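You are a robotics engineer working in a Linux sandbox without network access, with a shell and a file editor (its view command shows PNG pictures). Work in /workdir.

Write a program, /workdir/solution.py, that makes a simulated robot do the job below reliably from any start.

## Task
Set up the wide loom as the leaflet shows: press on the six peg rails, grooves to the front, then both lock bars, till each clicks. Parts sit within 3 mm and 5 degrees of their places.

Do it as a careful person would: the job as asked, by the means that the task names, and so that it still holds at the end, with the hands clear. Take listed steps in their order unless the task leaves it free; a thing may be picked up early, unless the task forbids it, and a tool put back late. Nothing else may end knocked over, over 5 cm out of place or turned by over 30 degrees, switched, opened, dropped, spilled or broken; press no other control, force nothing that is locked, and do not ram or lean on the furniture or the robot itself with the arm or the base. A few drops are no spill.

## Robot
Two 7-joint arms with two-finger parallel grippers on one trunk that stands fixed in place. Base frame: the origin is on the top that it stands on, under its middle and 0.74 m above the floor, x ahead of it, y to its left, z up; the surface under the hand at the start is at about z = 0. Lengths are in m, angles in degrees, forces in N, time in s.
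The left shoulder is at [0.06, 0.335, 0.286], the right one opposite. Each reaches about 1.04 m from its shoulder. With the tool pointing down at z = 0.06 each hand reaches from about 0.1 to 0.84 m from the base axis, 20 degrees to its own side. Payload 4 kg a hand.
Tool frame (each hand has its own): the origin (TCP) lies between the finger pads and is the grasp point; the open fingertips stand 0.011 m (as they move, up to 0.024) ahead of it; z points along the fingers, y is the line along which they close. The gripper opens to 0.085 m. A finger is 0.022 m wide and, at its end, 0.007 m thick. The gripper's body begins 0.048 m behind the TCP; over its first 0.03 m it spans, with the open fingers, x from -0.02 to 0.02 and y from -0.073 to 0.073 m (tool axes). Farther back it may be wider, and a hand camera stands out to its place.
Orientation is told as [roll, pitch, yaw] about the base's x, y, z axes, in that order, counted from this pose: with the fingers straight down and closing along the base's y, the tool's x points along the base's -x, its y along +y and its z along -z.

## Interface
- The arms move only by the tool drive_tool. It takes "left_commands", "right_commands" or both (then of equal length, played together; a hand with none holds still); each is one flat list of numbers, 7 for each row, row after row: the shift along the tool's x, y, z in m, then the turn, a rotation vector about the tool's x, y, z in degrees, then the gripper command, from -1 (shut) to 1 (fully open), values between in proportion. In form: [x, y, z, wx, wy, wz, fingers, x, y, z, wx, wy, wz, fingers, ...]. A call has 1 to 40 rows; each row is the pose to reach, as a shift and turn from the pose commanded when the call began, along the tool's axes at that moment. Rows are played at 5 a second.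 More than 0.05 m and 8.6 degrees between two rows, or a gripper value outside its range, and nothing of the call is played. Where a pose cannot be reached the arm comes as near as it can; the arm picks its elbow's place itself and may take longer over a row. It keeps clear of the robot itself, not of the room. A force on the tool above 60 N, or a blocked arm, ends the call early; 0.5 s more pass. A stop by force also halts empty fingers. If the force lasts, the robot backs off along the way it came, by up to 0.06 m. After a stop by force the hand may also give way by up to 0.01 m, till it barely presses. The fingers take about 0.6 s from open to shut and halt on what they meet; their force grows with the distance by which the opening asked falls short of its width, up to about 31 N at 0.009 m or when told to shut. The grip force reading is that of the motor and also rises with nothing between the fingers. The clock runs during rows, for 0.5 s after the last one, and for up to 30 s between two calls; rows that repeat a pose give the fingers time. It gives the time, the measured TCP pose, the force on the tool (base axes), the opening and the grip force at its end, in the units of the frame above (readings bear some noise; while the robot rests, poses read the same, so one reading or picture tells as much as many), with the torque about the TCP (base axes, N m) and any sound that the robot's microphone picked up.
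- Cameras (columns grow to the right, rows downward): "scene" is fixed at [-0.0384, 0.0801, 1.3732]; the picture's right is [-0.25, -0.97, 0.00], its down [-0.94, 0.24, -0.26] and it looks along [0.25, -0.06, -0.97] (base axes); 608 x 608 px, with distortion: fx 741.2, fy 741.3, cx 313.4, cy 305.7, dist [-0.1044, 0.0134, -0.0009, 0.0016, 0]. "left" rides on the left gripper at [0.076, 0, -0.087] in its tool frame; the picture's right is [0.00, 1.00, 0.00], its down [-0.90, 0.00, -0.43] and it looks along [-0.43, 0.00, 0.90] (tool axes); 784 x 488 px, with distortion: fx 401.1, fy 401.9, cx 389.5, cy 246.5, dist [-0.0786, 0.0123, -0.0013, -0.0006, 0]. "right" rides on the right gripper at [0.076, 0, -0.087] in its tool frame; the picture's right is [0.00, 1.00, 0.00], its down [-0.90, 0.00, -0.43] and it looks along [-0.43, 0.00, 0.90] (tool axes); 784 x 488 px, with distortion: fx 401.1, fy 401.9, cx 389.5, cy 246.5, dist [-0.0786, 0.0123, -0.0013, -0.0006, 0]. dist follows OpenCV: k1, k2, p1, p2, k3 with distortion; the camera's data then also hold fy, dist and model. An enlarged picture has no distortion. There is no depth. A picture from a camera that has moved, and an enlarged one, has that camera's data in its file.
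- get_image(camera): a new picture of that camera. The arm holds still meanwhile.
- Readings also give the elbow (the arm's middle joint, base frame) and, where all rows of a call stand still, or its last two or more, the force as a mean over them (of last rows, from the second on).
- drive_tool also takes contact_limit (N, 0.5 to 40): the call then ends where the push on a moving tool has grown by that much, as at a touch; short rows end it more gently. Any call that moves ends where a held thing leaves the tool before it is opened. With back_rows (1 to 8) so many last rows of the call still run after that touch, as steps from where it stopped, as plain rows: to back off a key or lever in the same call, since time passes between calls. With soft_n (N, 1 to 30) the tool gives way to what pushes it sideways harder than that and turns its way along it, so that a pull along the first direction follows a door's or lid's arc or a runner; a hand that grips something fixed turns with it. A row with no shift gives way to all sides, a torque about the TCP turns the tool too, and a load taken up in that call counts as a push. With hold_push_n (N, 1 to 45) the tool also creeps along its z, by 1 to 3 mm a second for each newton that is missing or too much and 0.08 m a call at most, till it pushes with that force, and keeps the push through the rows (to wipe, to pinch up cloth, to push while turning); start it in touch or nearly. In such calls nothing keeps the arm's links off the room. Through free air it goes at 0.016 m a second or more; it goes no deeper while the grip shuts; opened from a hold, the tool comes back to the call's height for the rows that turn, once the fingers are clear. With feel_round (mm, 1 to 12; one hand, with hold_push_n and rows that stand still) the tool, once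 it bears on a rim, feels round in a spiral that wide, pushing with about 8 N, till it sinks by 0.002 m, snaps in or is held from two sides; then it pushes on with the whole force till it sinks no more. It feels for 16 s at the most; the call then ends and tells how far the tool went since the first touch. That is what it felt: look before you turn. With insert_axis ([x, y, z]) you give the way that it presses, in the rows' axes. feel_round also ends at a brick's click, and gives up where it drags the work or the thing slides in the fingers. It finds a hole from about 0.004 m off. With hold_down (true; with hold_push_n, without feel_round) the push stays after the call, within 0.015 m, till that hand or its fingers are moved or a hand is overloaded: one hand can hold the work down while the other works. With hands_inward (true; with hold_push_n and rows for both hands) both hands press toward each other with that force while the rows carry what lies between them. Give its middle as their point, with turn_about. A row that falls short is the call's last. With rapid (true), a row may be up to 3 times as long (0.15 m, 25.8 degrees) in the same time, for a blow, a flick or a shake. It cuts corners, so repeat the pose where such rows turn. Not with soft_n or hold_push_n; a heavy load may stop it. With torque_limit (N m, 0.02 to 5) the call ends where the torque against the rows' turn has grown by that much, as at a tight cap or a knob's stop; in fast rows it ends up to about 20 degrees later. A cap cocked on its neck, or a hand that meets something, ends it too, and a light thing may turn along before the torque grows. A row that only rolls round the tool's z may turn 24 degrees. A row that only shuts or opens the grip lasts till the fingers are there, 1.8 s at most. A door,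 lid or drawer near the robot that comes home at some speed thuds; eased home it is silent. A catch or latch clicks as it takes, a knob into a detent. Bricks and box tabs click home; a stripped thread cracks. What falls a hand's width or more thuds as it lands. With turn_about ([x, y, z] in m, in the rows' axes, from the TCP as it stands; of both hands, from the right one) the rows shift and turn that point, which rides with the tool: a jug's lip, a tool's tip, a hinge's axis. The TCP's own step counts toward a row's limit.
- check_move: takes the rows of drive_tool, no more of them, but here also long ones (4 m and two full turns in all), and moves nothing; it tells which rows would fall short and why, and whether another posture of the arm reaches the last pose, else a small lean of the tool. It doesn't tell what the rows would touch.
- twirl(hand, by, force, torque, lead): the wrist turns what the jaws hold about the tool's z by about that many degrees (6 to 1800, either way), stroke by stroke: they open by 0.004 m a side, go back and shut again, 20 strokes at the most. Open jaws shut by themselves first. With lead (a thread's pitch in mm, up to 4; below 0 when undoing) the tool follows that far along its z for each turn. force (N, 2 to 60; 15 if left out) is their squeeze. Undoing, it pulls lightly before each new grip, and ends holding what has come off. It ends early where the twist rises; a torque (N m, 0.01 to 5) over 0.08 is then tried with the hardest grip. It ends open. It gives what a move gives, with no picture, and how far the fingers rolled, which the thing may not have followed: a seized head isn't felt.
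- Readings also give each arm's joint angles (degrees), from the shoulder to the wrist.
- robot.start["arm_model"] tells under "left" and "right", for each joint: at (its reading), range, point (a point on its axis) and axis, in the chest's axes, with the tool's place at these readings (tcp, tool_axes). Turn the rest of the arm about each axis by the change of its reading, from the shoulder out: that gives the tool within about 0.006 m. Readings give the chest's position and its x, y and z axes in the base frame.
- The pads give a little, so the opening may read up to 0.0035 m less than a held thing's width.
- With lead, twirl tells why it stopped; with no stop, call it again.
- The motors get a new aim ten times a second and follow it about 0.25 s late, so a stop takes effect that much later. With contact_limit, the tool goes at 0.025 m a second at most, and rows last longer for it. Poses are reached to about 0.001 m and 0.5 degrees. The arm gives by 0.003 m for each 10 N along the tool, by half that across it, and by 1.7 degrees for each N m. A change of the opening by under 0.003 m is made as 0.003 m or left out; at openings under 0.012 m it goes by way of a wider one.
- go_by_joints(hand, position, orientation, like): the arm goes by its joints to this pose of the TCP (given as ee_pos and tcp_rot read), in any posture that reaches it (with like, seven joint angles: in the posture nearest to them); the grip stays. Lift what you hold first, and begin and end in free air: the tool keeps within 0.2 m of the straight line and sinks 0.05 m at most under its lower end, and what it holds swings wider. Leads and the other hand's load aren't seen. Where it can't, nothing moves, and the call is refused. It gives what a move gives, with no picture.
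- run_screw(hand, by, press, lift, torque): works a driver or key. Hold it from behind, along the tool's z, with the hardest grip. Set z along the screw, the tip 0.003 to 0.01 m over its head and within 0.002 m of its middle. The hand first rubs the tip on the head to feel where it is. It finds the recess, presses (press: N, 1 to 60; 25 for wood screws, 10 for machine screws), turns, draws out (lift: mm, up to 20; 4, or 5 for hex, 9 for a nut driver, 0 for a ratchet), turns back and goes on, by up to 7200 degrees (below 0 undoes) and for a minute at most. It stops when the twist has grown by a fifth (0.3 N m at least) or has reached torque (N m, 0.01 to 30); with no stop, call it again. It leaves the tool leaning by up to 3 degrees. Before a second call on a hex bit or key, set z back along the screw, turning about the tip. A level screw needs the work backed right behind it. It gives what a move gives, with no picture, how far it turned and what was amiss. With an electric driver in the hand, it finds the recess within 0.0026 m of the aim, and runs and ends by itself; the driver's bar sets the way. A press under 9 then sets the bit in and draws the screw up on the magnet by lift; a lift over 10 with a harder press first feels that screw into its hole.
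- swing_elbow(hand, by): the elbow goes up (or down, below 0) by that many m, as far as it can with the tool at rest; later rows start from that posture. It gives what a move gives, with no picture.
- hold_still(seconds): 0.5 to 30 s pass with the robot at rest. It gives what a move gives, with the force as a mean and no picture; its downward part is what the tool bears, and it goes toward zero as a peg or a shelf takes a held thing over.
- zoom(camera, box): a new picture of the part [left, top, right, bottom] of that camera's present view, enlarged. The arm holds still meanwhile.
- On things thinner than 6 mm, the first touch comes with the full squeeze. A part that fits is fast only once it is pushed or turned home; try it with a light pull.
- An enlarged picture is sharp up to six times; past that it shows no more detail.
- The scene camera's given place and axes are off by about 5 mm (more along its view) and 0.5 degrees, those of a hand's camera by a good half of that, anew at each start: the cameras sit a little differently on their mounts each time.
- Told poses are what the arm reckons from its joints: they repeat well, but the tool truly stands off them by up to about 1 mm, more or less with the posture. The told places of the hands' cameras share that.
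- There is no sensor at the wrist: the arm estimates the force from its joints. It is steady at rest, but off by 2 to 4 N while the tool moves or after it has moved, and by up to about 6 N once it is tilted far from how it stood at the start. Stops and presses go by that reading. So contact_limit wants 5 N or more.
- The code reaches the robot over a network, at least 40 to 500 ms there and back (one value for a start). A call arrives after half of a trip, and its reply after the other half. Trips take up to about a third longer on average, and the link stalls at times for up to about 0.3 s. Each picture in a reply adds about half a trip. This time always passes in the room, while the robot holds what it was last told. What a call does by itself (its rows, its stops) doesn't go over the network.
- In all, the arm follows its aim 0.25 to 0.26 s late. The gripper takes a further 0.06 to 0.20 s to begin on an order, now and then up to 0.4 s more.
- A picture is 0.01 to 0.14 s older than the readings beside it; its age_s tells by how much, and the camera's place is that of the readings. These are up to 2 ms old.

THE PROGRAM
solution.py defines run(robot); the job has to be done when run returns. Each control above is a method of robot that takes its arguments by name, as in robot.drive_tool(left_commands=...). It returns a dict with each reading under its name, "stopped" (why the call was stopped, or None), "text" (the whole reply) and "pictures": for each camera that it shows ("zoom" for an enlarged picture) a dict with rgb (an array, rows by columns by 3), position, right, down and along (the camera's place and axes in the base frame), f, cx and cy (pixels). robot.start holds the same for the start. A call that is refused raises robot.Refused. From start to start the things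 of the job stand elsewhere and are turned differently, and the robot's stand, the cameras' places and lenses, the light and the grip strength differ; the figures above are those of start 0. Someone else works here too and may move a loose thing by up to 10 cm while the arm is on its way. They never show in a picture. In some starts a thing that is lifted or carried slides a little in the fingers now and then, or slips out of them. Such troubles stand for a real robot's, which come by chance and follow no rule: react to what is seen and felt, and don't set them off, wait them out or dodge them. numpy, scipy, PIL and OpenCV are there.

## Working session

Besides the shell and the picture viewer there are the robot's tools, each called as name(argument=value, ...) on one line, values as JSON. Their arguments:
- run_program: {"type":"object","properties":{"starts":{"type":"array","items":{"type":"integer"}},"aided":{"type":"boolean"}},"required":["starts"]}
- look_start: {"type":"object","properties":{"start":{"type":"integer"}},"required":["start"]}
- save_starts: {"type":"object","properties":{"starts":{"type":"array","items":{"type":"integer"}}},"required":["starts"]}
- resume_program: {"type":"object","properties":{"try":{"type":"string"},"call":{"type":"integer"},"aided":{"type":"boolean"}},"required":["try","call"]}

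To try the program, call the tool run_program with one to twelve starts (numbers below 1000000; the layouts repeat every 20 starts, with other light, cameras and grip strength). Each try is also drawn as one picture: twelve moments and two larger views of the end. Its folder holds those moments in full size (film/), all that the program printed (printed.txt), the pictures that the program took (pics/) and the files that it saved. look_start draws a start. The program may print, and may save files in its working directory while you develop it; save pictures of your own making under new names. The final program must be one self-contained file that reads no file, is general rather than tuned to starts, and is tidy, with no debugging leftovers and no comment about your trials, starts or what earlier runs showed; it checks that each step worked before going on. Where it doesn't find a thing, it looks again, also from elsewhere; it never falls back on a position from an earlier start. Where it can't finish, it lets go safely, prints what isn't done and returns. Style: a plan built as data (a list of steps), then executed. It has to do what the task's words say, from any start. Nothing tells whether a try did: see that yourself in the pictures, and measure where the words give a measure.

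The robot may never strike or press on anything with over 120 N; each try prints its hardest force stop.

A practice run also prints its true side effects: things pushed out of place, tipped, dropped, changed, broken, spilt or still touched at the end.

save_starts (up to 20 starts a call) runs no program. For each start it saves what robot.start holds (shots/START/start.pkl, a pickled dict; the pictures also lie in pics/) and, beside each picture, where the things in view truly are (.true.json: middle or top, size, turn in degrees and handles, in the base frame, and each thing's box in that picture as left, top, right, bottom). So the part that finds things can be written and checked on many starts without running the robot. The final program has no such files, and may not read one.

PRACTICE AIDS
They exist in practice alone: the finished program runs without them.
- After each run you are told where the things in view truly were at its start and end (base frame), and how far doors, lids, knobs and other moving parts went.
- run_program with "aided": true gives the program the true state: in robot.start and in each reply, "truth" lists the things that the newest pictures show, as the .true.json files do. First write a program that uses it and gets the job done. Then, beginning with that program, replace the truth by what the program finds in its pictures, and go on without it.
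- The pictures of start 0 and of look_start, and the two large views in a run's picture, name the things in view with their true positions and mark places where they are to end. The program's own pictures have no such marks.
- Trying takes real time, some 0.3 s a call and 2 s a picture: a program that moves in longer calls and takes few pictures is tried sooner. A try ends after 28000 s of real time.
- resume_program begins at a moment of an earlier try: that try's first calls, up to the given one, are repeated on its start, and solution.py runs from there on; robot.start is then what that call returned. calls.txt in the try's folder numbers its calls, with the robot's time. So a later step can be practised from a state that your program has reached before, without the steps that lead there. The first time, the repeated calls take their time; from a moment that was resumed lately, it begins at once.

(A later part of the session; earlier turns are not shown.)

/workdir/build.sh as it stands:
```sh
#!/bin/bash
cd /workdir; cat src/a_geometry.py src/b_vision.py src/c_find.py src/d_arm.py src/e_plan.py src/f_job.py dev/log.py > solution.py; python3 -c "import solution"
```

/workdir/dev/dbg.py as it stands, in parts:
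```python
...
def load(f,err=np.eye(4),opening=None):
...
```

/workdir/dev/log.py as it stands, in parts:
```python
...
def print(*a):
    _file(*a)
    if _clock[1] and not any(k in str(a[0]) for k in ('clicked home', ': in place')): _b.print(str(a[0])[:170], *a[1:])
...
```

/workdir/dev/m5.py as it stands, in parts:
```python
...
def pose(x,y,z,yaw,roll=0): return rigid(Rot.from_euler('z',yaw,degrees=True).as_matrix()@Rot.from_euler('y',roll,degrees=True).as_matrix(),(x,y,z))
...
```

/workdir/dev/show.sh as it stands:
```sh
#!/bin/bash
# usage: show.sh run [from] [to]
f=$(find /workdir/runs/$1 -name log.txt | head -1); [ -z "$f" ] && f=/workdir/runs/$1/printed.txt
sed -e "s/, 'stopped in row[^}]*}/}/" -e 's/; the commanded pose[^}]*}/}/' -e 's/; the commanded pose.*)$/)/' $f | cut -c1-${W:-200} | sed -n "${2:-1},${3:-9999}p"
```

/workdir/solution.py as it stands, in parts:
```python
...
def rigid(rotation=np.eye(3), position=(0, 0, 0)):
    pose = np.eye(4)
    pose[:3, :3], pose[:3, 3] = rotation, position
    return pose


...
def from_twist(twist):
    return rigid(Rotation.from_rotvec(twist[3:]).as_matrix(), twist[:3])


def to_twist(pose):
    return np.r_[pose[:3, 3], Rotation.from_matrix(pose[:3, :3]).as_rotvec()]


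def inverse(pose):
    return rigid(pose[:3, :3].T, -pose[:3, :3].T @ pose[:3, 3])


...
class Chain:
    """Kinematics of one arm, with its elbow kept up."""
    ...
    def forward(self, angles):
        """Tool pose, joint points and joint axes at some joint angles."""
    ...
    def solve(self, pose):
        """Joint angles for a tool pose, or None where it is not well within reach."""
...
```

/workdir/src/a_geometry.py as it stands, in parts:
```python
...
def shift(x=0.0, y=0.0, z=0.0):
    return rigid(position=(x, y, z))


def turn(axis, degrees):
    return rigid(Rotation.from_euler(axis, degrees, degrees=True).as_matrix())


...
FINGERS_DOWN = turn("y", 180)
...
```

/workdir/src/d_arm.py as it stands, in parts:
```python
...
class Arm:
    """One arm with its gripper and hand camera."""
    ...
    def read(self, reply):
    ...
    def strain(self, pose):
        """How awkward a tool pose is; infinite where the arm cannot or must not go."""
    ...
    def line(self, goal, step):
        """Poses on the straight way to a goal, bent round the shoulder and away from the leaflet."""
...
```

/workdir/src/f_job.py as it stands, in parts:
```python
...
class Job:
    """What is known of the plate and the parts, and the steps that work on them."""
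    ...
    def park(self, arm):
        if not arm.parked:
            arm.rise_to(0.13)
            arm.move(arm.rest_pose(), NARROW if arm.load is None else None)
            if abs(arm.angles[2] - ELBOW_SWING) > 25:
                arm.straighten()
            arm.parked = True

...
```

```bash
cd /workdir && sed -n '186,192p' runs/013_start2/calls.txt | cut -c1-600; ls dev; ls runs/013_start2/pics | head -5; python3 - <<'E'
import pickle,json,numpy as np
for s in range(20):
    st=pickle.load(open(f'shots/{s}/start.pkl','rb'))
    t=json.load(open([__import__('glob').glob(f'shots/{s}/**/*scene*.true.json',recursive=True)][0][0]))
    if s==0: print(str(t)[:1500])
    print(s, np.round(st['right_elbow'],3), np.round(st['right_ee_pos'],3), st['right_joint angles'], st['chest position'])
E
```

```text
186 320.6 s drive_tool
187 322.8 s drive_tool
188 324.1 s drive_tool
189 325.7 s drive_tool
190 328.6 s drive_tool
191 329.6 s drive_tool
192 333.8 s drive_tool
base.py
cam.py
dbg.py
exp1.py
exp_wiggle.py
kin.py
log.py
m1.py
m2.py
m3.py
m4.py
m5.py
sheet.py
show.sh
sol_ctx3.py
t1.py
t2.py
t3.py
t4.py
t5.py
vis0.py
000_left.json
000_left.png
000_right.json
000_right.png
000_scene.json
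{'time_s': 0.0, 'things': [{'name': 'wide loom plate', 'centre': [0.286, -0.018, 0.017], 'size': [0.22, 0.2, 0.033], 'yaw': -95.0, 'tilt': 0, 'foot_top_z': [0.0, 0.033], 'box': [258, 267, 390, 387]}, {'name': 'pink peg rail', 'centre': [0.308, 0.177, 0.019], 'size': [0.012, 0.178, 0.023], 'yaw': -93.0, 'tilt': 0, 'foot_top_z': [0.008, 0.031], 'box': [210, 294, 231, 385]}, {'name': 'blue peg rail', 'centre': [0.316, 0.307, 0.019], 'size': [0.012, 0.178, 0.023], 'yaw': -93.0, 'tilt': 0, 'foot_top_z': [0.008, 0.031], 'box': [144, 306, 162, 398]}, {'name': 'pink peg rail', 'centre': [0.33, -0.293, 0.014], 'size': [0.012, 0.178, 0.023], 'yaw': -100.0, 'tilt': 90, 'foot_top_z': [0.008, 0.02], 'box': [444, 226, 466, 315]}, {'name': 'blue peg rail', 'centre': [0.312, 0.242, 0.019], 'size': [0.012, 0.178, 0.023], 'yaw': -93.0, 'tilt': 0, 'foot_top_z': [0.008, 0.031], 'box': [177, 300, 196, 392]}, {'name': 'pink peg rail', 'centre': [0.33, -0.215, 0.019], 'size': [0.012, 0.178, 0.023], 'yaw': -91.0, 'tilt': 0, 'foot_top_z': [0.008, 0.031], 'box': [402, 237, 432, 325]}, {'name': 'blue peg rail', 'centre': [0.327, -0.345, 0.019], 'size': [0.012, 0.178, 0.023], 'yaw': -91.0, 'tilt': 0, 'foot_top_z': [0.008, 0.031], 'box': [466, 223, 497, 309]}, {'name': 'purple lock bar', 'centre': [0.445, 0.234, 0.021], 'size': [0.204, 0.014, 0.026], 'yaw': -93.0, 'tilt': 0, 'foot_top_z': [0.008, 0.034], 'box': [123, 265, 229, 292]}, {'name': 'purple lock bar', 'centre': [0.462, -0.283, 0.021], 'size': [
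0 [ 0.242 -0.427  0.653] [ 0.486 -0.242  0.271] [-25.7, 30.1, -58.8, 88.6, 26.3, 76.1, 143.9] [-0.0001, -0.0, 0.2858]
1 [ 0.217 -0.331  0.676] [ 0.444 -0.123  0.298] [2.0, 22.5, -38.4, 85.4, 14.1, 77.0, 138.6] [0.0, -0.0, 0.2859]
2 [ 0.257 -0.519  0.607] [ 0.464 -0.284  0.263] [-41.5, 41.2, -84.7, 94.8, 41.4, 82.9, 132.3] [-0.0001, -0.0001, 0.2858]
3 [ 0.195 -0.343  0.684] [ 0.437 -0.144  0.347] [-2.7, 19.3, -41.4, 80.7, 12.7, 84.6, 141.7] [-0.0001, 0.0001, 0.2859]
4 [ 0.157 -0.277  0.692] [ 0.371 -0.06   0.306] [31.8, 15.4, -11.9, 89.1, 3.2, 75.8, 136.1] [0.0, 0.0001, 0.2858]
5 [ 0.186 -0.191  0.663] [0.374 0.043 0.261] [49.4, 26.4, -0.6, 80.7, 0.3, 72.9, 129.9] [0.0, -0.0001, 0.2858]
6 [ 0.175 -0.21   0.672] [0.375 0.03  0.325] [48.2, 23.3, -0.8, 73.6, 0.3, 83.1, 131.1] [0.0001, -0.0001, 0.2859]
7 [ 0.158 -0.25   0.687] [ 0.375 -0.026  0.333] [41.5, 17.6, -3.2, 80.6, 1.0, 81.9, 135.4] [0.0001, 0.0001, 0.2859]
8 [ 0.182 -0.22   0.673] [ 0.376 -0.002  0.249] [43.9, 22.9, -2.9, 88.6, 1.2, 68.5, 133.0] [0.0, 0.0002, 0.2859]
9 [ 0.21  -0.337  0.679] [ 0.437 -0.143  0.271] [0.0, 21.4, -36.9, 91.5, 13.4, 71.6, 140.7] [0.0, -0.0001, 0.2856]
10 [ 0.153 -0.276  0.693] [ 0.372 -0.053  0.341] [33.2, 15.0, -10.8, 83.0, 2.7, 82.1, 135.9] [0.0, -0.0, 0.2858]
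11 [ 0.182 -0.188  0.663] [0.373 0.051 0.28 ] [50.9, 26.4, 0.7, 77.0, -0.3, 76.6, 129.8] [-0.0, 0.0, 0.2857]
12 [ 0.154 -0.272  0.692] [ 0.372 -0.058  0.305] [34.2, 15.3, -8.8, 89.2, 2.4, 75.7, 136.7] [-0.0, 0.0001, 0.286]
13 [ 0.183 -0.383  0.685] [ 0.422 -0.182  0.345] [-19.8, 19.3, -58.5, 85.6, 16.4, 84.3, 141.1] [-0.0002, -0.0, 0.2856]
14 [ 0.229 -0.329  0.671] [ 0.442 -0.125  0.253] [2.4, 24.3, -37.2, 91.5, 15.4, 69.5, 137.4] [0.0002, 0.0001, 0.2858]
15 [ 0.18  -0.191  0.664] [0.372 0.055 0.311] [50.8, 25.9, 0.1, 72.2, 0.0, 81.9, 129.3] [0.0001, 0.0, 0.2859]
16 [ 0.166 -0.221  0.678] [0.376 0.012 0.343] [47.7, 21.2, 1.1, 73.4, -0.4, 85.3, 133.2] [-0.0002, -0.0, 0.286]
17 [ 0.181 -0.416  0.68 ] [ 0.412 -0.204  0.347] [-31.6, 21.4, -72.4, 88.2, 20.4, 85.3, 138.7] [-0.0001, 0.0001, 0.2859]
18 [ 0.248 -0.246  0.653] [ 0.458 -0.035  0.244] [25.6, 29.5, -17.5, 80.5, 9.0, 71.3, 136.2] [-0.0, -0.0002, 0.2857]
19 [ 0.227 -0.316  0.672] [ 0.447 -0.108  0.275] [7.0, 23.9, -33.5, 86.5, 13.5, 73.6, 137.9] [0.0, 0.0001, 0.2859]
```

```bash
cd /workdir && cp -r src src_v3 && cat > dev/exp_ik.py <<'E'

import pickle
def run(robot):
    job = Job(robot)
    job.room.right = -0.62
    right, left = job.arms
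    job.park(right)
    arm = left
    data = []
    play = Arm.play
    def rec(self, poses, opening=None, **o):
        q0, p0 = self.angles.copy(), self.pose.copy()
        r = play(self, poses, opening, **o)
        data.append(('play', q0, p0, np.array(poses), self.angles.copy(), self.pose.copy()))
        return r
    Arm.play = rec
    rng = np.random.default_rng(1)
    t = 0
    for i in range(26):
        while True:
            lean = rng.choice([0, 0, 20, 60])
            goal = shift(rng.uniform(0.26, 0.36), rng.uniform(-0.05, 0.5), rng.uniform(0.12, 0.18)) @ turn('z', rng.uniform(0, 360)) @ turn('x', lean) @ turn('z', rng.uniform(0, 360)) @ FINGERS_DOWN
            if arm.strain(goal) < 2: break
        poses = arm.line(goal, 0.035)
        n = 3 if i % 2 else 30
        for k in range(0, len(poses), n):
            arm.play(poses[k:k+n] + [poses[k:k+n][-1]])
        if i % 3 != 2:
            q0 = arm.angles.copy(); p0 = arm.pose.copy()
            c0 = robot.hold_still(seconds=0.5)
            r = arm.read(robot.swing_elbow(hand='left', by=0.3))
            data.append(('swing', q0, p0, None, arm.angles.copy(), arm.pose.copy()))
            print('swing', round(r['clock'] - c0['clock'], 1), q0, arm.angles, np.round((arm.pose - p0)[:3, 3] * 1e3, 1), c0['left_elbow'], r['left_elbow'], r['stopped'], r['text'][:150] if i == 0 else '')
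    pickle.dump((data, robot.start['arm_model'], robot.start['chest axes'], robot.start['chest position']), open('ik.pkl', 'wb'))
def log(*a): pass
E
cat src/a_geometry.py src/b_vision.py src/c_find.py src/d_arm.py src/e_plan.py src/f_job.py dev/exp_ik.py > solution.py
```

```text
(no output)
```

run_program(starts=[0])

```text
start 0: the program ran to its end; ended at 214 s after 123 calls; force stops 0; side effects: none; picture: runs/014_start0/film.png
truly, at the start (base frame, m): wide loom plate middle [0.286, -0.018, 0.017], turned -95.0 degrees; pink peg rail middle [0.308, 0.177, 0.019], turned -93.0 degrees; blue peg rail middle [0.316, 0.307, 0.019], turned -93.0 degrees; pink peg rail middle [0.33, -0.293, 0.014], turned -100.0 degrees; blue peg rail middle [0.312, 0.242, 0.019], turned -93.0 degrees; pink peg rail middle [0.33, -0.215, 0.019], turned -91.0 degrees; blue peg rail middle [0.327, -0.345, 0.019], turned -91.0 degrees; purple lock bar middle [0.445, 0.234, 0.021], turned -93.0 degrees; purple lock bar middle [0.462, -0.283, 0.021], turned -91.0 degrees; wide loom leaflet middle [0.606, -0.05, 0.133], turned -91.0 degrees; right rail board middle [0.357, -0.281, 0.004], turned -91.0 degrees; left rail board middle [0.34, 0.24, 0.004], turned -93.0 degrees
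truly, at the end (base frame, m): wide loom plate middle [0.286, -0.018, 0.017], turned -95.0 degrees; pink peg rail middle [0.308, 0.177, 0.019], turned -93.0 degrees; blue peg rail middle [0.316, 0.307, 0.019], turned -93.0 degrees; pink peg rail middle [0.33, -0.293, 0.014], turned -100.0 degrees; blue peg rail middle [0.312, 0.242, 0.019], turned -93.0 degrees; pink peg rail middle [0.33, -0.215, 0.019], turned -91.0 degrees; blue peg rail middle [0.327, -0.345, 0.019], turned -91.0 degrees; purple lock bar middle [0.445, 0.234, 0.021], turned -93.0 degrees; purple lock bar middle [0.462, -0.283, 0.021], turned -91.0 degrees; left rail board middle [0.34, 0.24, 0.004], turned -93.0 degrees; right rail board middle [0.357, -0.281, 0.004], turned -91.0 degrees; wide loom leaflet middle [0.606, -0.05, 0.133], turned -91.0 degrees
 39.9 -48.8] [-31.7   8.6   4.6 131.5  -1.2  40.  -49. ] [ 0.1 -0.1 -0.2] [0.1111, 0.368, 0.702] [0.1111, 0.368, 0.702] None 
swing 1.0 [-19.5   6.   -6.5 127.6   1.1  46.3 -35.5] [-19.5   6.1  -6.4 127.5   1.   46.3 -35.6] [0.1 0.1 0. ] [0.1001, 0.3501, 0.704] [0.0991, 0.3498, 0.7042] None 
swing 1.0 [  12.4   16.   -17.6  120.8    6.8   44.2 -105.3] [  12.3   16.   -17.6  120.9    6.7   44.1 -105.2] [0.  0.1 0.2] [0.1721, 0.3111, 0.691] [0.1731, 0.3109, 0.6909] None 
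swing 1.9 [-19.9  30.7 -71.3 131.6  42.2  45.9  94.4] [ -4.5  18.8 -45.6 132.   22.6  36.6 117.2] [-0.1 -0.2 -0.5] [0.254, 0.4111, 0.6512] [0.1898, 0.3481, 0.6859] None 
swing 1.0 [ 16.9  10.8 -13.3 123.2   3.8  46.3 -11.9] [ 16.9  10.9 -13.3 123.2   3.8  46.3 -11.8] [-0.1  0.1 -0.2] [0.1359, 0.3131, 0.6992] [0.1359, 0.3131, 0.6992] None 
swing 2.3 [ -5.8  13.9 -44.  127.   13.8  43.9 117.5] [ 27.8   9.4  -4.4 128.    1.   42.6 132. ] [-0.3 -0.1 -0.1] [0.1549, 0.347, 0.6951] [0.123, 0.3028, 0.7011] None 
swing 1.0 [ 54.6  16.8  26.2 122.7 -10.4  42.7 -13.5] [ 54.6  16.8  26.2 122.8 -10.4  42.6 -13.4] [-0.1  0.1  0.1] [0.1371, 0.232, 0.6882] [0.1371, 0.232, 0.6882] None 
swing 0.9 [  8.7   8.9  23.2 127.8  -5.2  44.4  12.4] [  8.8   8.9  23.2 127.8  -5.1  44.4  12.3] [-0.1 -0.2 -0.1] [0.128, 0.3261, 0.701] [0.128, 0.3261, 0.701] None 
swing 1.5 [-17.5  44.3  16.4 129.2 -56.9  73.7  13.2] [-27.1  43.5   3.3 128.9 -53.7  66.2   7.8] [-0.2 -0.1 -0.1] [0.3399, 0.4238, 0.5859] [0.316, 0.4671, 0.5911] None 
swing 1.0 [-56.6  11.1 -24.3 131.8   7.   38.3 156. ] [-56.5  11.1 -24.2 131.9   7.1  38.3 155.8] [ 0.  -0.2  0.1] [0.0981, 0.3993, 0.6991] [0.0981, 0.3993, 0.6991] None 
swing 1.0 [-50.5  11.4 -19.6 127.    5.5  42.4 129.8] [-50.5  11.4 -19.6 127.1   5.5  42.4 129.8] [-0.2 -0.2  0.1] [0.107, 0.3959, 0.6988] [0.107, 0.3959, 0.6988] None 
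swing 2.0 [-58.4  16.8 -31.7 127.4  13.7  39.1 128.3] [-32.6  13.8  -0.4 128.3  -0.2  38.  143.4] [ 0.  -0.1  0.1] [0.117, 0.4341, 0.69] [0.142, 0.3888, 0.6942] None 
swing 1.0 [-22.4  11.5   6.7 136.8  -2.2  31.8 101.7] [-22.4  11.6   6.7 136.7  -2.2  31.9 101.8] [0.1 0.1 0. ] [0.1371, 0.3672, 0.698] [0.1371, 0.3672, 0.698] None 
swing 1.0 [ 48.2  30.5  -8.4 101.2   5.6  48.7  32.5] [ 48.2  30.5  -8.4 101.3   5.6  48.7  32.6] [0.  0.3 0.2] [0.2059, 0.1752, 0.6492] [0.2059, 0.1752, 0.6492] None 
swing 1.0 [ 54.7  24.4   2.3 114.4  -1.7  41.1  -3.1] [ 54.7  24.5   2.3 114.4  -1.7  41.1  -3.1] [-0.1  0.  -0.2] [0.165, 0.1911, 0.6691] [0.165, 0.1911, 0.6691] None
```

```bash
cd /workdir && ./build.sh && cat > dev/t6.py <<'E'
import sys; sys.path.insert(0,'/workdir')
import pickle, numpy as np
from solution import *
from scipy.optimize import least_squares
data, model, ax, pos = pickle.load(open('runs/014_start0/ik.pkl','rb'))
ch = Chain(model['left'], rigid(np.array(ax,float).T, pos))
def sim(q, p0, poses, w, gain, sub=2):
    q = q.copy()
    corr = inverse(p0) @ ch.forward(q)[0]
    last = p0
    for pose in poses:
        tw = to_twist(inverse(last) @ pose)
        for s in range(1, sub+1):
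            tgt = last @ from_twist(tw*s/sub) @ corr
            for it in range(2):
                tool, pts, axes = ch.forward(q)
                e = np.r_[tgt[:3,3]-tool[:3,3], to_twist(tgt @ inverse(tool))[3:]]
                J = np.c_[np.cross(axes, tool[:3,3]-pts), axes].T * w
                q += np.degrees(w * (J.T @ np.linalg.solve(J@J.T + 1e-6*np.eye(6), e)))
        last = pose
    return q
plays = [d for d in data if d[0]=='play']
np.set_printoptions(precision=1, suppress=True, linewidth=200)
for _, q0, p0, poses, q1, p1 in plays:
    q = sim(q0, p0, poses, np.ones(7), 0)
    print(len(poses), q0, '->', q1, 'dq3 true %.1f model %.1f' % (q1[2]-q0[2], q[2]-q0[2]))
E
python3 dev/t6.py | cut -c1-200
```

```text
31 [ -3.3  34.6 -42.3  80.1  23.4  74.1 139.8] -> [ 46.2  23.4   7.4 100.5  -3.5  56.5 -78.1] dq3 true 49.7 model 50.1
7 [ 46.2  23.4   7.4 100.5  -3.5  56.5 -78.1] -> [  57.8   23.6   17.1  103.5   -8.2   54.1 -121.6] dq3 true 9.7 model 9.8
4 [  57.8   23.6   17.   103.4   -8.2   54.1 -121.5] -> [ 31.3  11.1   2.1 126.1 -18.   33.6 -87.9] dq3 true -14.9 model -5.9
4 [ 31.3  11.1   2.1 126.1 -18.   33.6 -87.9] -> [-19.8  12.6 -21.2 136.  -41.6  35.8 -26.3] dq3 true -23.3 model -1.7
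4 [-19.8  12.6 -21.2 136.  -41.6  35.8 -26.3] -> [-49.2  27.2 -24.4 131.2 -33.9  50.5   4.7] dq3 true -3.2 model 5.2
4 [-49.2  27.2 -24.4 131.2 -33.9  50.5   4.7] -> [-56.6  43.1 -19.8 114.4 -19.9  71.1  15. ] dq3 true 4.6 model 4.0
2 [-56.6  43.1 -19.8 114.4 -19.9  71.1  15. ] -> [-58.1  48.3 -19.2 108.  -16.3  78.2  17.7] dq3 true 0.6 model 0.5
30 [-54.3  47.3 -13.5 108.1 -18.8  79.5  21.5] -> [ 20.4  28.2 -56.8 127.8  62.8  49.3  47.7] dq3 true -43.3 model -44.6
4 [ 20.4  28.2 -56.8 127.8  62.8  49.3  47.7] -> [ 19.8  28.  -54.2 124.9  54.1  54.   36.3] dq3 true 2.6 model 3.4
4 [ 19.8  28.  -54.2 124.9  54.1  54.   36.3] -> [ 16.9  26.5 -50.3 123.4  46.1  55.2  26.7] dq3 true 3.9 model 3.6
4 [ 16.9  26.5 -50.3 123.4  46.1  55.2  26.7] -> [ 12.7  25.5 -46.  121.4  37.9  56.4  18.7] dq3 true 4.3 model 3.8
4 [ 12.7  25.5 -46.  121.4  37.9  56.4  18.7] -> [  7.1  23.5 -41.5 121.   30.5  55.6  11.1] dq3 true 4.5 model 4.1
4 [  7.1  23.5 -41.5 121.   30.5  55.6  11.1] -> [  1.6  21.9 -36.4 120.8  24.   55.    3.6] dq3 true 5.1 model 4.6
4 [  1.6  21.9 -36.4 120.8  24.   55.    3.6] -> [ -6.7  19.8 -33.2 121.4  18.   53.2  -3.4] dq3 true 3.2 model 4.8
4 [ -6.7  19.8 -33.2 121.4  18.   53.2  -3.4] -> [-12.3  17.8 -27.5 121.8  12.2  51.9 -10.9] dq3 true 5.7 model 5.3
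4 [-12.3  17.8 -27.5 121.8  12.2  51.9 -10.9] -> [-17.   16.1 -21.6 122.7   7.1  50.  -19.2] dq3 true 5.9 model 5.6
4 [-17.   16.1 -21.6 122.7   7.1  50.  -19.2] -> [-20.4  14.8 -15.5 123.    3.1  48.6 -29.1] dq3 true 6.1 model 5.7
4 [-20.4  14.8 -15.5 123.    3.1  48.6 -29.1] -> [-22.2  13.5  -9.4 123.4   0.2  46.8 -42.2] dq3 true 6.1 model 5.7
4 [-22.2  13.5  -9.4 123.4   0.2  46.8 -42.2] -> [-22.7  13.5  -3.3 122.5  -1.4  46.  -56.8] dq3 true 6.1 model 5.6
4 [-22.7  13.5  -3.3 122.5  -1.4  46.  -56.8] -> [-22.3  14.1   2.7 121.   -2.5  45.6 -73. ] dq3 true 6.0 model 5.7
3 [-22.3  14.1   2.7 121.   -2.5  45.6 -73. ] -> [-21.1  14.7   6.9 119.6  -2.4  45.8 -85. ] dq3 true 4.2 model 3.9
5 [-21.1  14.7   6.8 119.6  -2.3  45.8 -85. ] -> [-31.8   8.5   4.6 131.6  -1.3  39.9 -48.8] dq3 true -2.2 model -2.8
4 [-31.7   8.6   4.6 131.5  -1.2  40.  -49. ] -> [-18.2  10.2  -0.1 123.9   0.4  45.8 -70.6] dq3 true -4.7 model -5.1
7 [-18.2  10.2  -0.1 123.9   0.4  45.8 -70.6] -> [-19.5   6.   -6.5 127.6   1.1  46.3 -35.5] dq3 true -6.4 model -6.9
4 [-19.5   6.1  -6.4 127.5   1.   46.3 -35.6] -> [ -8.7   8.4 -16.  127.5   3.3  44.5 -67.2] dq3 true -9.6 model -6.0
4 [ -8.7   8.4 -16.  127.5   3.3  44.5 -67.2] -> [  7.2  13.6 -17.7 123.5   6.2  43.4 -97.3] dq3 true -1.7 model -2.4
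2 [  7.2  13.6 -17.7 123.5   6.2  43.4 -97.3] -> [  12.4   16.   -17.6  120.8    6.8   44.2 -105.3] dq3 true 0.1 model -0.1
16 [  12.3   16.   -17.6  120.9    6.7   44.1 -105.2] -> [-33.3  10.9 -37.1 137.6  11.6  34.1  22.4] dq3 true -19.5 model -18.9
4 [-33.3  10.9 -37.1 137.6  11.6  34.1  22.4] -> [-32.7  12.1 -42.7 137.5  14.   34.3  36.5] dq3 true -5.6 model -5.9
4 [-32.7  12.1 -42.7 137.5  14.   34.3  36.5] -> [-31.3  14.2 -49.7 137.1  19.3  34.9  45.6] dq3 true -7.0 model -5.7
4 [-31.3  14.2 -49.7 137.1  19.3  34.9  45.6] -> [-29.8  17.  -55.4 136.   23.5  36.7  58.1] dq3 true -5.7 model -5.9
4 [-29.8  17.  -55.4 136.   23.5  36.7  58.1] -> [-27.   20.2 -60.1 135.3  29.1  37.8  68.6] dq3 true -4.7 model -5.0
4 [-27.   20.2 -60.1 135.3  29.1  37.8  68.6] -> [-23.4  23.9 -64.6 133.6  34.2  41.2  78.9] dq3 true -4.5 model -4.8
4 [-23.4  23.9 -64.6 133.6  34.2  41.2  78.9] -> [-20.6  28.9 -69.  131.8  39.7  44.5  91.3] dq3 true -4.4 model -4.5
2 [-20.6  28.9 -69.  131.8  39.7  44.5  91.3] -> [-19.9  30.7 -71.3 131.6  42.2  45.9  94.4] dq3 true -2.3 model -1.3
22 [ -4.5  18.8 -45.6 132.   22.6  36.6 117.2] -> [ 16.9  10.8 -13.3 123.2   3.8  46.3 -11.9] dq3 true 32.3 model 32.8
4 [ 16.9  10.9 -13.3 123.2   3.8  46.3 -11.8] -> [ 13.6  14.1 -15.9 122.3   6.   49.6   7.5] dq3 true -2.6 model -2.6
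4 [ 13.6  14.1 -15.9 122.3   6.   49.6   7.5] -> [ 14.6  16.8 -18.5 122.7  13.   51.8  18.8] dq3 true -2.6 model -2.6
4 [ 14.6  16.8 -18.5 122.7  13.   51.8  18.8] -> [ 17.5  18.5 -20.9 125.5  21.9  51.7  26.6] dq3 true -2.4 model -2.4
3 [ 17.5  18.5 -20.9 125.5  21.9  51.7  26.6] -> [ 20.9  19.7 -22.1 128.7  29.   51.   28.9] dq3 true -1.2 model -1.3
11 [ 20.9  19.7 -22.1 128.7  29.   51.   28.9] -> [ -5.8  13.9 -44.  127.   13.8  43.9 117.5] dq3 true -21.9 model -22.0
4 [ 27.8   9.4  -4.4 128.    1.   42.6 132. ] -> [ 30.5  10.4  -1.6 127.2   0.3  42.5 110.3] dq3 true 2.8 model 3.4
4 [ 30.5  10.4  -1.6 127.2   0.3  42.5 110.3] -> [ 33.7  11.1   1.4 126.7  -0.2  42.   88.2] dq3 true 3.0 model 3.6
4 [ 33.7  11.1   1.4 126.7  -0.2  42.   88.2] -> [ 38.6  12.    7.8 126.   -3.   42.2  68.9] dq3 true 6.4 model 3.9
4 [ 38.6  12.    7.8 126.   -3.   42.2  68.9] -> [ 42.3  13.1  11.4 125.   -3.7  42.1  46.8] dq3 true 3.6 model 4.2
4 [ 42.3  13.1  11.4 125.   -3.7  42.1  46.8] -> [ 45.5  14.   15.2 124.4  -5.4  42.1  26.1] dq3 true 3.8 model 4.4
4 [ 45.5  14.   15.2 124.4  -5.4  42.1  26.1] -> [ 48.6  15.3  19.2 123.4  -7.5  42.3   6. ] dq3 true 4.0 model 4.6
4 [ 48.6  15.3  19.2 123.4  -7.5  42.3   6. ] -> [ 54.6  16.8  26.2 122.7 -10.4  42.7 -13.5] dq3 true 7.0 model 4.9
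23 [ 54.6  16.8  26.2 122.8 -10.4  42.6 -13.4] -> [  38.9   55.    40.1  100.4  -45.8  103.9 -114.7] dq3 true 13.9 model 19.7
4 [  38.9   55.    40.1  100.4  -45.8  103.9 -114.7] -> [  44.9   51.4   40.9   95.8  -32.3   99.6 -109.3] dq3 true 0.8 model 1.1
4 [  44.9   51.4   40.9   95.8  -32.3   99.6 -109.3] -> [  51.4   44.9   41.2   98.9  -19.9   89.7 -100.7] dq3 true 0.3 model 0.6
4 [  51.4   44.9   41.2   98.9  -19.9   89.7 -100.7] -> [ 56.9  36.   41.  108.   -9.2  75.  -91.1] dq3 true -0.2 model 0.1
4 [ 56.9  36.   41.  108.   -9.2  75.  -91.1] -> [ 59.   24.4  40.4 119.7   1.5  58.8 -79.7] dq3 true -0.6 model -0.3
4 [ 59.   24.4  40.4 119.7   1.5  58.8 -79.7] -> [ 51.9  12.7  39.1 129.6   8.8  45.4 -59.1] dq3 true -1.3 model -1.1
4 [ 51.9  12.7  39.1 129.6   8.8  45.4 -59.1] -> [ 28.3   8.   30.7 130.3   2.9  40.6 -18.8] dq3 true -8.4 model -1.5
3 [ 28.3   8.   30.7 130.3   2.9  40.6 -18.8] -> [  8.7   8.9  23.2 127.8  -5.2  44.4  12.4] dq3 true -7.5 model -0.2
14 [  8.8   8.9  23.2 127.8  -5.1  44.4  12.3] -> [-17.5  44.3  16.4 129.2 -56.9  73.7  13.2] dq3 true -6.8 model -5.8
4 [-27.1  43.5   3.3 128.9 -53.7  66.2   7.8] -> [-17.8  39.8   4.2 117.5 -37.9  70.4  -1.7] dq3 true 0.9 model 0.9
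4 [-17.8  39.8   4.2 117.5 -37.9  70.4  -1.7] -> [ -9.9  38.1   3.6 110.1 -24.5  73.5  -3.1] dq3 true -0.6 model -0.5
4 [ -9.9  38.1   3.6 110.1 -24.5  73.5  -3.1] -> [ -3.2  33.9   2.1 109.2 -12.9  70.8   0.4] dq3 true -1.5 model -1.5
4 [ -3.2  33.9   2.1 109.2 -12.9  70.8   0.4] -> [  0.8  29.5  -0.5 112.3  -2.4  65.7   8. ] dq3 true -2.6 model -2.4
4 [  0.8  29.5  -0.5 112.3  -2.4  65.7   8. ] -> [  1.5  22.6  -3.4 119.6   6.1  56.7  18.2] dq3 true -2.9 model -2.9
4 [  1.5  22.6  -3.4 119.6   6.1  56.7  18.2] -> [ -3.7  16.   -6.8 127.4  10.7  46.5  36.1] dq3 true -3.4 model -3.3
4 [ -3.7  16.   -6.8 127.4  10.7  46.5  36.1] -> [-19.7  10.8 -14.2 133.3   8.5  37.4  66.2] dq3 true -7.4 model -3.5
2 [-19.7  10.8 -14.2 133.3   8.5  37.4  66.2] -> [-29.2  10.7 -19.7 133.4   6.2  36.9  78.6] dq3 true -5.5 model -1.4
9 [-29.2  10.7 -19.7 133.4   6.2  36.9  78.6] -> [-56.6  11.1 -24.3 131.8   7.   38.3 156. ] dq3 true -4.6 model -4.6
4 [-56.5  11.1 -24.2 131.9   7.1  38.3 155.8] -> [-52.   11.3 -20.8 128.3   5.9  41.3 136.4] dq3 true 3.4 model 3.4
2 [-52.   11.3 -20.8 128.3   5.9  41.3 136.4] -> [-50.5  11.4 -19.6 127.    5.5  42.4 129.8] dq3 true 1.2 model 1.2
27 [-50.5  11.4 -19.6 127.1   5.5  42.4 129.8] -> [ 44.8  18.5  65.8 141.5   4.3  22.6 -73.8] dq3 true 85.4 model 54.9
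4 [ 44.8  18.5  65.8 141.5   4.3  22.6 -73.8] -> [ 32.5  11.1  56.  144.    9.8  16.4 -53.5] dq3 true -9.8 model -10.0
4 [ 32.5  11.1  56.  144.    9.8  16.4 -53.5] -> [ -2.5   7.9  26.7 142.5  -1.6  15.1 -14.3] dq3 true -29.3 model -24.2
4 [ -2.5   7.9  26.7 142.5  -1.6  15.1 -14.3] -> [-36.    8.   -1.5 140.5  -9.9  18.8  21.9] dq3 true -28.2 model -14.8
4 [-36.    8.   -1.5 140.5  -9.9  18.8  21.9] -> [-50.2   9.6 -12.5 137.6 -12.5  25.3  48.8] dq3 true -11.0 model -6.7
4 [-50.2   9.6 -12.5 137.6 -12.5  25.3  48.8] -> [-53.9  12.  -16.2 133.7  -8.9  31.   68.2] dq3 true -3.7 model -4.0
4 [-53.9  12.  -16.2 133.7  -8.9  31.   68.2] -> [-54.8  14.5 -19.5 129.8  -3.   35.8  82.8] dq3 true -3.3 model -3.5
4 [-54.8  14.5 -19.5 129.8  -3.   35.8  82.8] -> [-55.7  15.9 -23.2 127.7   2.7  38.6  98. ] dq3 true -3.7 model -3.8
4 [-55.7  15.9 -23.2 127.7   2.7  38.6  98. ] -> [-56.2  16.7 -27.1 126.8   8.8  39.8 112.2] dq3 true -3.9 model -4.0
4 [-56.2  16.7 -27.1 126.8   8.8  39.8 112.2] -> [-58.4  16.8 -31.7 127.4  13.7  39.1 128.3] dq3 true -4.6 model -4.6
7 [-32.6  13.8  -0.4 128.3  -0.2  38.  143.4] -> [-22.4  11.5   6.7 136.8  -2.2  31.8 101.7] dq3 true 7.1 model 7.6
4 [-22.4  11.6   6.7 136.7  -2.2  31.9 101.8] -> [-20.7  10.6   0.8 135.1   0.3  34.3 113.4] dq3 true -5.9 model -5.6
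4 [-20.7  10.6   0.8 135.1   0.3  34.3 113.4] -> [-19.7  10.5  -4.8 132.8   1.8  36.8 126.5] dq3 true -5.6 model -5.4
4 [-19.7  10.5  -4.8 132.8   1.8  36.8 126.5] -> [-19.   10.4 -10.3 130.5   3.   38.8 140.3] dq3 true -5.5 model -5.2
4 [-19.   10.4 -10.3 130.5   3.   38.8 140.3] -> [-18.4  11.5 -15.4 126.9   4.3  42.3 154.4] dq3 true -5.1 model -5.1
15 [-18.4  11.5 -15.4 126.9   4.3  42.3 154.4] -> [ 48.2  30.5  -8.4 101.2   5.6  48.7  32.5] dq3 true 7.0 model 6.9
4 [ 48.2  30.5  -8.4 101.3   5.6  48.7  32.6] -> [ 51.2  27.3  -3.  108.    1.8  44.8  14.6] dq3 true 5.4 model 5.7
4 [ 51.2  27.3  -3.  108.    1.8  44.8  14.6] -> [ 54.7  24.4   2.3 114.4  -1.7  41.1  -3.1] dq3 true 5.3 model 5.8
```

```bash
cd /workdir && grep -n -E "board|mount" runs/013_start2/log.txt | cut -c1-200; cat dev/sheet.py dev/dbg.py; ls runs/013_start2/pics | tail -30 | tr '\n' ' '; python3 - <<'E'
import json,glob
t=json.load(open(glob.glob('/workdir/shots/2/**/*scene*.true.json',recursive=True)[0]))
for x in t['things']: print(x['name'],x['centre'],x['size'],x['yaw'])
E
```

```text
8:  32#15 mount right <-0.2 1.1 -4.7|y-0.2 p0.1 r0.1> <292.6 -20.7 16.0|y-82.2 p0.0 r0.0> 0.4857
13:  40#19 board [m0.96 q0.94 n330] <348.3 -282.8 8.0|y-88.7 p-0.1 r0.0>
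21:  68#32 mount left <0.3 -1.5 -6.4|y-0.3 p0.2 r-0.1> <290.0 -20.9 16.0|y-82.2 p0.0 r0.0> 0.4672
28:  76#37 board [m0.88 q1.97 n334] <341.6 241.6 7.8|y-86.8 p-0.0 r-0.0>
import sys,glob,cv2,numpy as np
run=sys.argv[1]; fs=sorted(glob.glob(f'runs/{run}*/pics/*.png'))
sel=eval(sys.argv[2]); cols=int(sys.argv[3]) if len(sys.argv)>3 else 3; sc=float(sys.argv[4]) if len(sys.argv)>4 else 0.65
ims=[]
for i in sel:
    im=cv2.resize(cv2.imread(fs[i]),(int(784*sc),int(488*sc)),interpolation=cv2.INTER_AREA); cv2.putText(im,f'{i} '+fs[i].split('/')[-1][:-4],(4,16),0,.5,(0,255,255)); ims.append(im)
while len(ims)%cols: ims.append(ims[0]*0)
cv2.imwrite('v/a.png',np.vstack([np.hstack(ims[k:k+cols]) for k in range(0,len(ims),cols)])); print(len(fs))
import sys,json,glob; sys.path.insert(0,'.')
import os; exec("from %s import *; from %s import _f as F"%((os.environ.get("SOL","solution"),)*2))
CAM=rigid(np.c_[[0,1,0],[-0.9,0,-0.43],[-0.43,0,0.9]],[0.076,0,-0.087])
def pics(run): return sorted(glob.glob(f'runs/{run}*/pics/*.png'))
def rawpic(f):
    p=json.load(open(f[:-4]+'.json')); p['rgb']=cv2.imread(f)[:,:,::-1]; return p
def load(f,err=np.eye(4),opening=None):
    name=f[:-4].split('_')[-1]
    import os
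    p0=rawpic(os.path.dirname(f)+f'/000_{name}.png')
    v=View(rawpic(f),white_balance(p0['rgb']),err)
    u,_,w=np.linalg.svd(CAM[:3,:3]); c=rigid(u@w,CAM[:3,3])
    v.tool=v.told@inverse(c)
    if opening is not None: v=v.without_fingers(v.tool,opening)
    return v
def P(x,y,z,yaw=0,p=0,r=0): return rigid(Rotation.from_euler('ZXY',[yaw,p,r],degrees=True).as_matrix(),np.array([x,y,z])*MM)
def overlay(v,items,S=2,gain=1.3):
    im=np.clip(v.rgb*gain,0,255).astype(np.uint8)[:,:,::-1].copy(); im[~v.usable]//=2
    im=cv2.resize(im,None,fx=S,fy=S,interpolation=cv2.INTER_CUBIC)
    for shape,pose in items:
        pts,px,n,own=outline(v,shape,pose)
        off=edge_offsets(v,px,n,np.array([s.colour for s in shape])[own],3) if len(px) else []
        for p,o in zip(px,off):
            c=(0,255,0) if abs(o)<1.5 else (0,255,255) if np.isfinite(o) else (0,0,255)
            cv2.circle(im,tuple(np.round((p+.5)*S-.5).astype(int).tolist()),1,c,-1)
    return im
def maskim(v):
    im=np.zeros(v.rgb.shape,np.uint8)
    for k,c in dict(grey=(90,90,90),mint=(150,220,150),pink=(180,100,255),blue=(255,80,0),purple=(200,0,160)).items(): im[v.mask(k)]=c
    return im
467_left.json 467_left.png 469_left.json 469_left.png 475_left.json 475_left.png 477_left.json 477_left.png 496_right.json 496_right.png 498_right.json 498_right.png 502_right.json 502_right.png 508_right.json 508_right.png 510_right.json 510_right.png 526_left.json 526_left.png 528_left.json 528_left.png 532_left.json 532_left.png 538_left.json 538_left.png 540_left.json 540_left.png 555_left.json 555_left.png wide loom plate [0.292, -0.021, 0.017] [0.22, 0.2, 0.033] -82.0
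pink peg rail [0.318, 0.175, 0.019] [0.012, 0.178, 0.023] -87.0
blue peg rail [0.311, 0.305, 0.019] [0.012, 0.178, 0.023] -87.0
pink peg rail [0.319, -0.284, 0.019] [0.012, 0.178, 0.023] -89.0
blue peg rail [0.315, 0.24, 0.019] [0.012, 0.178, 0.023] -87.0
pink peg rail [0.317, -0.219, 0.019] [0.012, 0.178, 0.023] -89.0
blue peg rail [0.307, -0.341, 0.014] [0.012, 0.178, 0.023] 91.0
purple lock bar [0.448, 0.247, 0.021] [0.204, 0.014, 0.026] -87.0
purple lock bar [0.452, -0.281, 0.021] [0.204, 0.014, 0.026] -89.0
right rail board [0.347, -0.283, 0.004] [0.22, 0.26, 0.008] -89.0
wide loom leaflet [0.61, 0.009, 0.133] [0.42, 0.193, 0.265] -93.0
left rail board [0.343, 0.242, 0.004] [0.22, 0.26, 0.008] -87.0
```

```bash
cd /workdir && cat runs/013_start10/printed.txt | cut -c1-200; grep -n "plate \[" runs/013_start10/log.txt | awk '{print $1,$2,$4,$5,$7,$8,$9}' | tr '\n' ';' | cut -c1-3500
```

```text
press on the blue rail in lane 2: a blue part is no longer where it was
press on the blue rail in lane 4: the blue part is not in the fingers as it was taken
The loom is set up.
cpu 19.6 elbow [-0.3891, 0.5389]
2: 19#6 [m0.85 q0.48 <217.1 79.2 15.7|y-84.4;17: 61#24 [m0.85 q0.47 <210.6 79.2 15.2|y-84.4;39: 118#55 [m0.85 q0.48 <214.1 76.5 16.0|y-84.6;42: 120#57 [m0.88 q0.42 <214.2 76.3 16.1|y-84.6;60: 173#85 [m0.87 q0.46 <212.1 77.7 16.1|y-84.7;63: 176#87 [m0.78 q0.72 <212.1 77.6 16.0|y-84.7;75: 216#109 [m0.86 q0.53 <214.4 76.4 15.9|y-84.7;78: 219#111 [m0.84 q0.68 <214.3 76.3 16.2|y-84.7;88: 250#127 [m0.86 q0.53 <211.2 77.2 15.2|y-84.7;97: 267#139 [m0.85 q0.57 <212.3 77.9 16.0|y-84.8;100: 270#141 [m0.84 q0.71 <212.2 77.8 16.3|y-84.8;115: 320#170 [m0.86 q0.49 <207.4 52.3 14.6|y-76.5;123: 340#182 [m0.84 q0.57 <209.5 53.5 16.0|y-76.4;126: 343#184 [m0.81 q0.78 <209.2 53.5 15.9|y-76.3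;140: 388#208 [m0.83 q0.64 <211.7 52.4 16.1|y-76.3;143: 392#210 [m0.81 q0.69 <211.5 52.0 16.0|y-76.3;156: 432#231 [m0.94 q0.33 <212.0 52.5 15.7|y-76.4;159: 435#233 [m0.95 q0.33 <212.0 52.5 15.8|y-76.4;162: 436#235 [m0.94 q0.34 <211.9 52.3 15.6|y-76.4;177: 485#259 [m0.81 q0.65 <209.7 54.0 16.4|y-76.3;180: 488#261 [m0.77 q0.73 <209.9 54.0 16.5|y-76.4;189: 512#273 [m0.85 q0.52 <210.1 53.8 16.0|y-76.3;
```

```bash
cd /workdir && dev/show.sh 013_start10 100 126; sed -n '150,172p' runs/013_start10/calls.txt | tr '\n' ';'; ls runs/013_start10/pics/*.png | xargs -n1 basename | cat -n | awk '{printf "%d:%s ",$1-1,$2}' | cut -c700-1400
```

```text
  270#141 plate [m0.84 q0.71 n1374] <212.2 77.8 16.3|y-84.8 p0.0 r0.2>
  270#141 line up 0.81 <-0.6 0.3 10.3|y0.2 p0.1 r-0.2>
  276#143 press -0.2 [-3.5, 0.3, 0.0] 3
  278#144 press 0 [-3.4, 0.9, 5.6] 3
  281#145 press 0.2 [-3.4, 1.4, 11.4] 3
  284#146 press 0.8 [-4.2, 2.5, 14.8] 4
blue rail in lane 2: clicked home
  293#152 examining [m0.89 q0.38 n385] <5.4 4.0 6.6|y-0.9 p1.1 r-1.9>
  296#154 examining [m0.83 q0.58 n389] <2.9 4.8 7.0|y0.0 p1.2 r-2.1>
  296#154 examined blue 2 84 <260.4 335.9 8.0|y-83.1 p0.0 r0.0>
  298#156 pick left [m0.95 q0.19 n297] <0.2 -0.6 -0.0|y0.0 p0.0 r0.0> <0.0 23.8 27.2|y-90.0 p0.0 r166.0> 0.012 0.84 0.9949
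  303#159 grip 0.0122 [0.0007, -0.0002, 0.0001] [0.1, 2.0, -0.1]
  307#162 load [m0.30 q1.77 n109] <-4.9 4.0 -24.1|y-11.9 p39.1 r3.7> 0.0163
press on the blue rail in lane 4: the blue part is not in the fingers as it was taken
  315#165 REPLY left {'stopped': "stopped in row 12 (left hand): the force on the tool changed by as much as was asked} [0.2715, 0.4075, 0.0452] [-31.3, 32.3, -18.4, 133.2, 21.6, 31.9, -12.6]
  320#170 plate [m0.86 q0.49 n440] <207.4 52.3 14.6|y-76.5 p-0.0 r0.1>
  320#170 new blue [m0.98 q0.14 n178] <238.8 396.9 3.4|y-69.2 p-0.6 r0.9>
  325#172 examining [m0.90 q0.42 n397] <1.5 1.5 3.9|y-0.3 p0.4 r-1.5>
  328#174 examining [m0.78 q0.64 n396] <-0.1 1.3 3.2|y0.2 p0.1 r-1.5>
  328#174 examined blue 2 89 <241.1 396.7 8.0|y-69.3 p0.0 r0.0>
  330#176 pick left [m0.97 q0.13 n294] <0.0 -0.5 -0.0|y0.0 p0.0 r0.0> <0.0 23.8 27.2|y-90.0 p0.0 r166.0> 0.012 0.84 0.9952
  335#179 grip 0.0122 [-0.0004, 0.0004, -0.0001] [0.8, 1.8, 0.2]
  340#182 load [m0.92 q0.27 n274] <-0.8 -0.9 0.3|y-0.0 p-0.3 r-0.0> 0.0122
  340#182 plate [m0.84 q0.57 n1565] <209.5 53.5 16.0|y-76.4 p0.1 r0.1>
  340#182 line up 4.29 <-0.7 -4.3 52.0|y-0.3 p-0.2 r-0.0>
  343#184 load [m0.91 q0.41 n271] <-0.0 -0.1 -0.3|y0.0 p0.3 r-0.0> 0.0122
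  343#184 plate [m0.81 q0.78 n1673] <209.2 53.5 15.9|y-76.3 p0.0 r0.1>
150 290.1 s drive_tool;151 292.9 s drive_tool;152 293.0 s get_image;153 295.6 s drive_tool;154 295.7 s get_image;155 297.6 s drive_tool;156 297.7 s get_image;157 299.1 s drive_tool;158 301.3 s drive_tool;159 302.9 s drive_tool;160 304.8 s drive_tool;161 307.2 s drive_tool;162 307.3 s get_image;163 308.9 s drive_tool;164 311.9 s drive_tool;165 314.9 s drive_tool;166 316.4 s drive_tool;167 318.0 s drive_tool;168 319.0 s drive_tool;169 320.5 s drive_tool;170 320.6 s get_image;171 325.2 s drive_tool;172 325.4 s get_image; 43:185_left.png 44:187_left.png 45:194_left.png 46:203_left.png 47:205_left.png 48:207_left.png 49:209_left.png 50:216_left.png 51:218_left.png 52:233_right.png 53:236_right.png 54:238_right.png 55:244_right.png 56:246_right.png 57:258_right.png 58:261_right.png 59:263_right.png 60:269_right.png 61:271_right.png 62:273_right.png 63:289_left.png 64:291_left.png 65:293_left.png 66:299_left.png 67:301_left.png 68:314_left.png 
```

```bash
cd /workdir && ls runs/013_start10/pics/*.png | xargs -n1 basename | cat -n | awk '{printf "%d:%s ",$1-1,$2}' | cut -c450-720; python3 dev/sheet.py 013_start10 "[35,36,37,38,39,40]" 3 0.65
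```

```text
t.png 28:107_left.png 29:109_left.png 30:123_right.png 31:126_right.png 32:128_right.png 33:135_right.png 34:137_right.png 35:153_left.png 36:155_left.png 37:157_left.png 38:159_left.png 39:161_left.png 40:168_left.png 41:170_left.png 42:183_left.png 43:185_left.png 44:1
69
```

View /workdir/v/a.png

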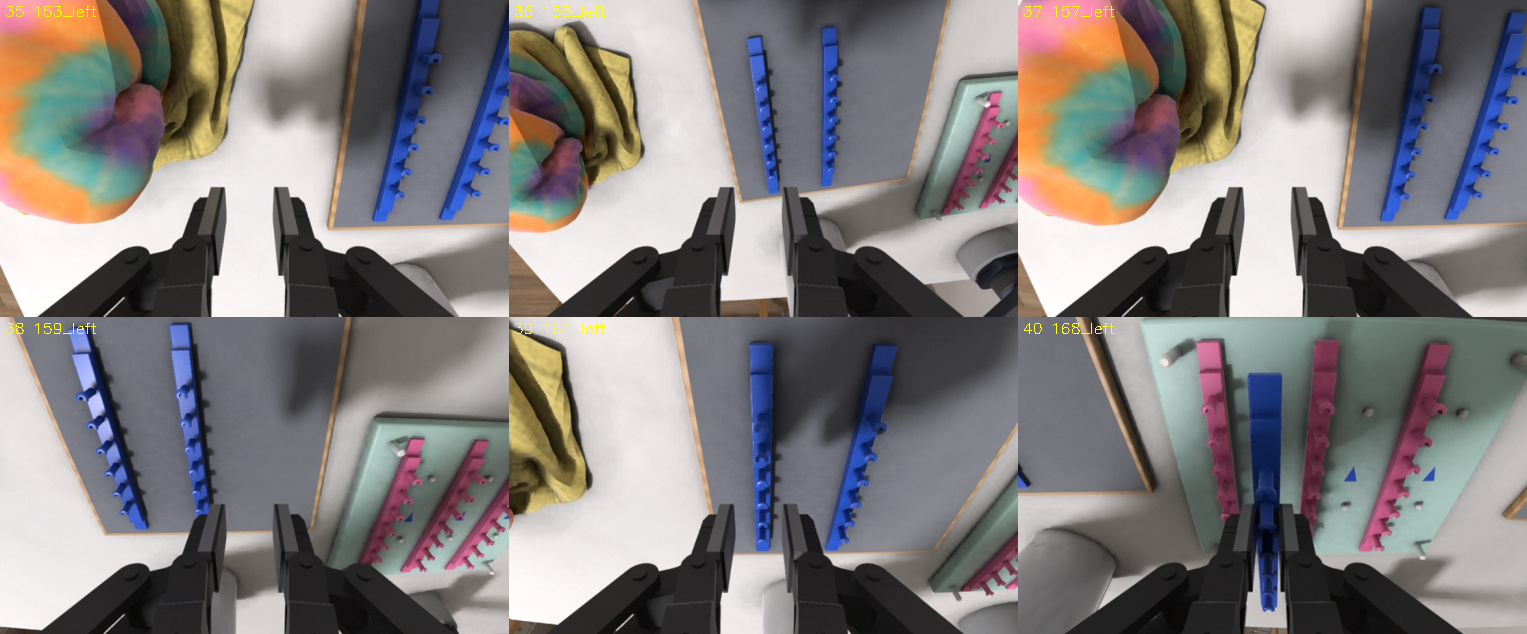

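```bash
cd /workdir && python3 dev/sheet.py 013_start10 "[42,43,44,45,46,47]" 3 0.65; ls runs/013_start10/pics/*.png | xargs -n1 basename | sed -n 43,48p; python3 -c "
import json,glob
for f in sorted(glob.glob('runs/013_start10/pics/*.json'))[42:48]: print(json.load(open(f))['position'])"
```

```text
69
183_left.png
185_left.png
187_left.png
194_left.png
203_left.png
205_left.png
[0.3352, 0.459, 0.1806]
[0.3631, 0.2397, 0.1778]
[0.3769, 0.3514, 0.1558]
[0.3293, 0.0721, 0.1607]
[0.3796, 0.4208, 0.2482]
[0.2916, 0.5363, 0.1837]
```

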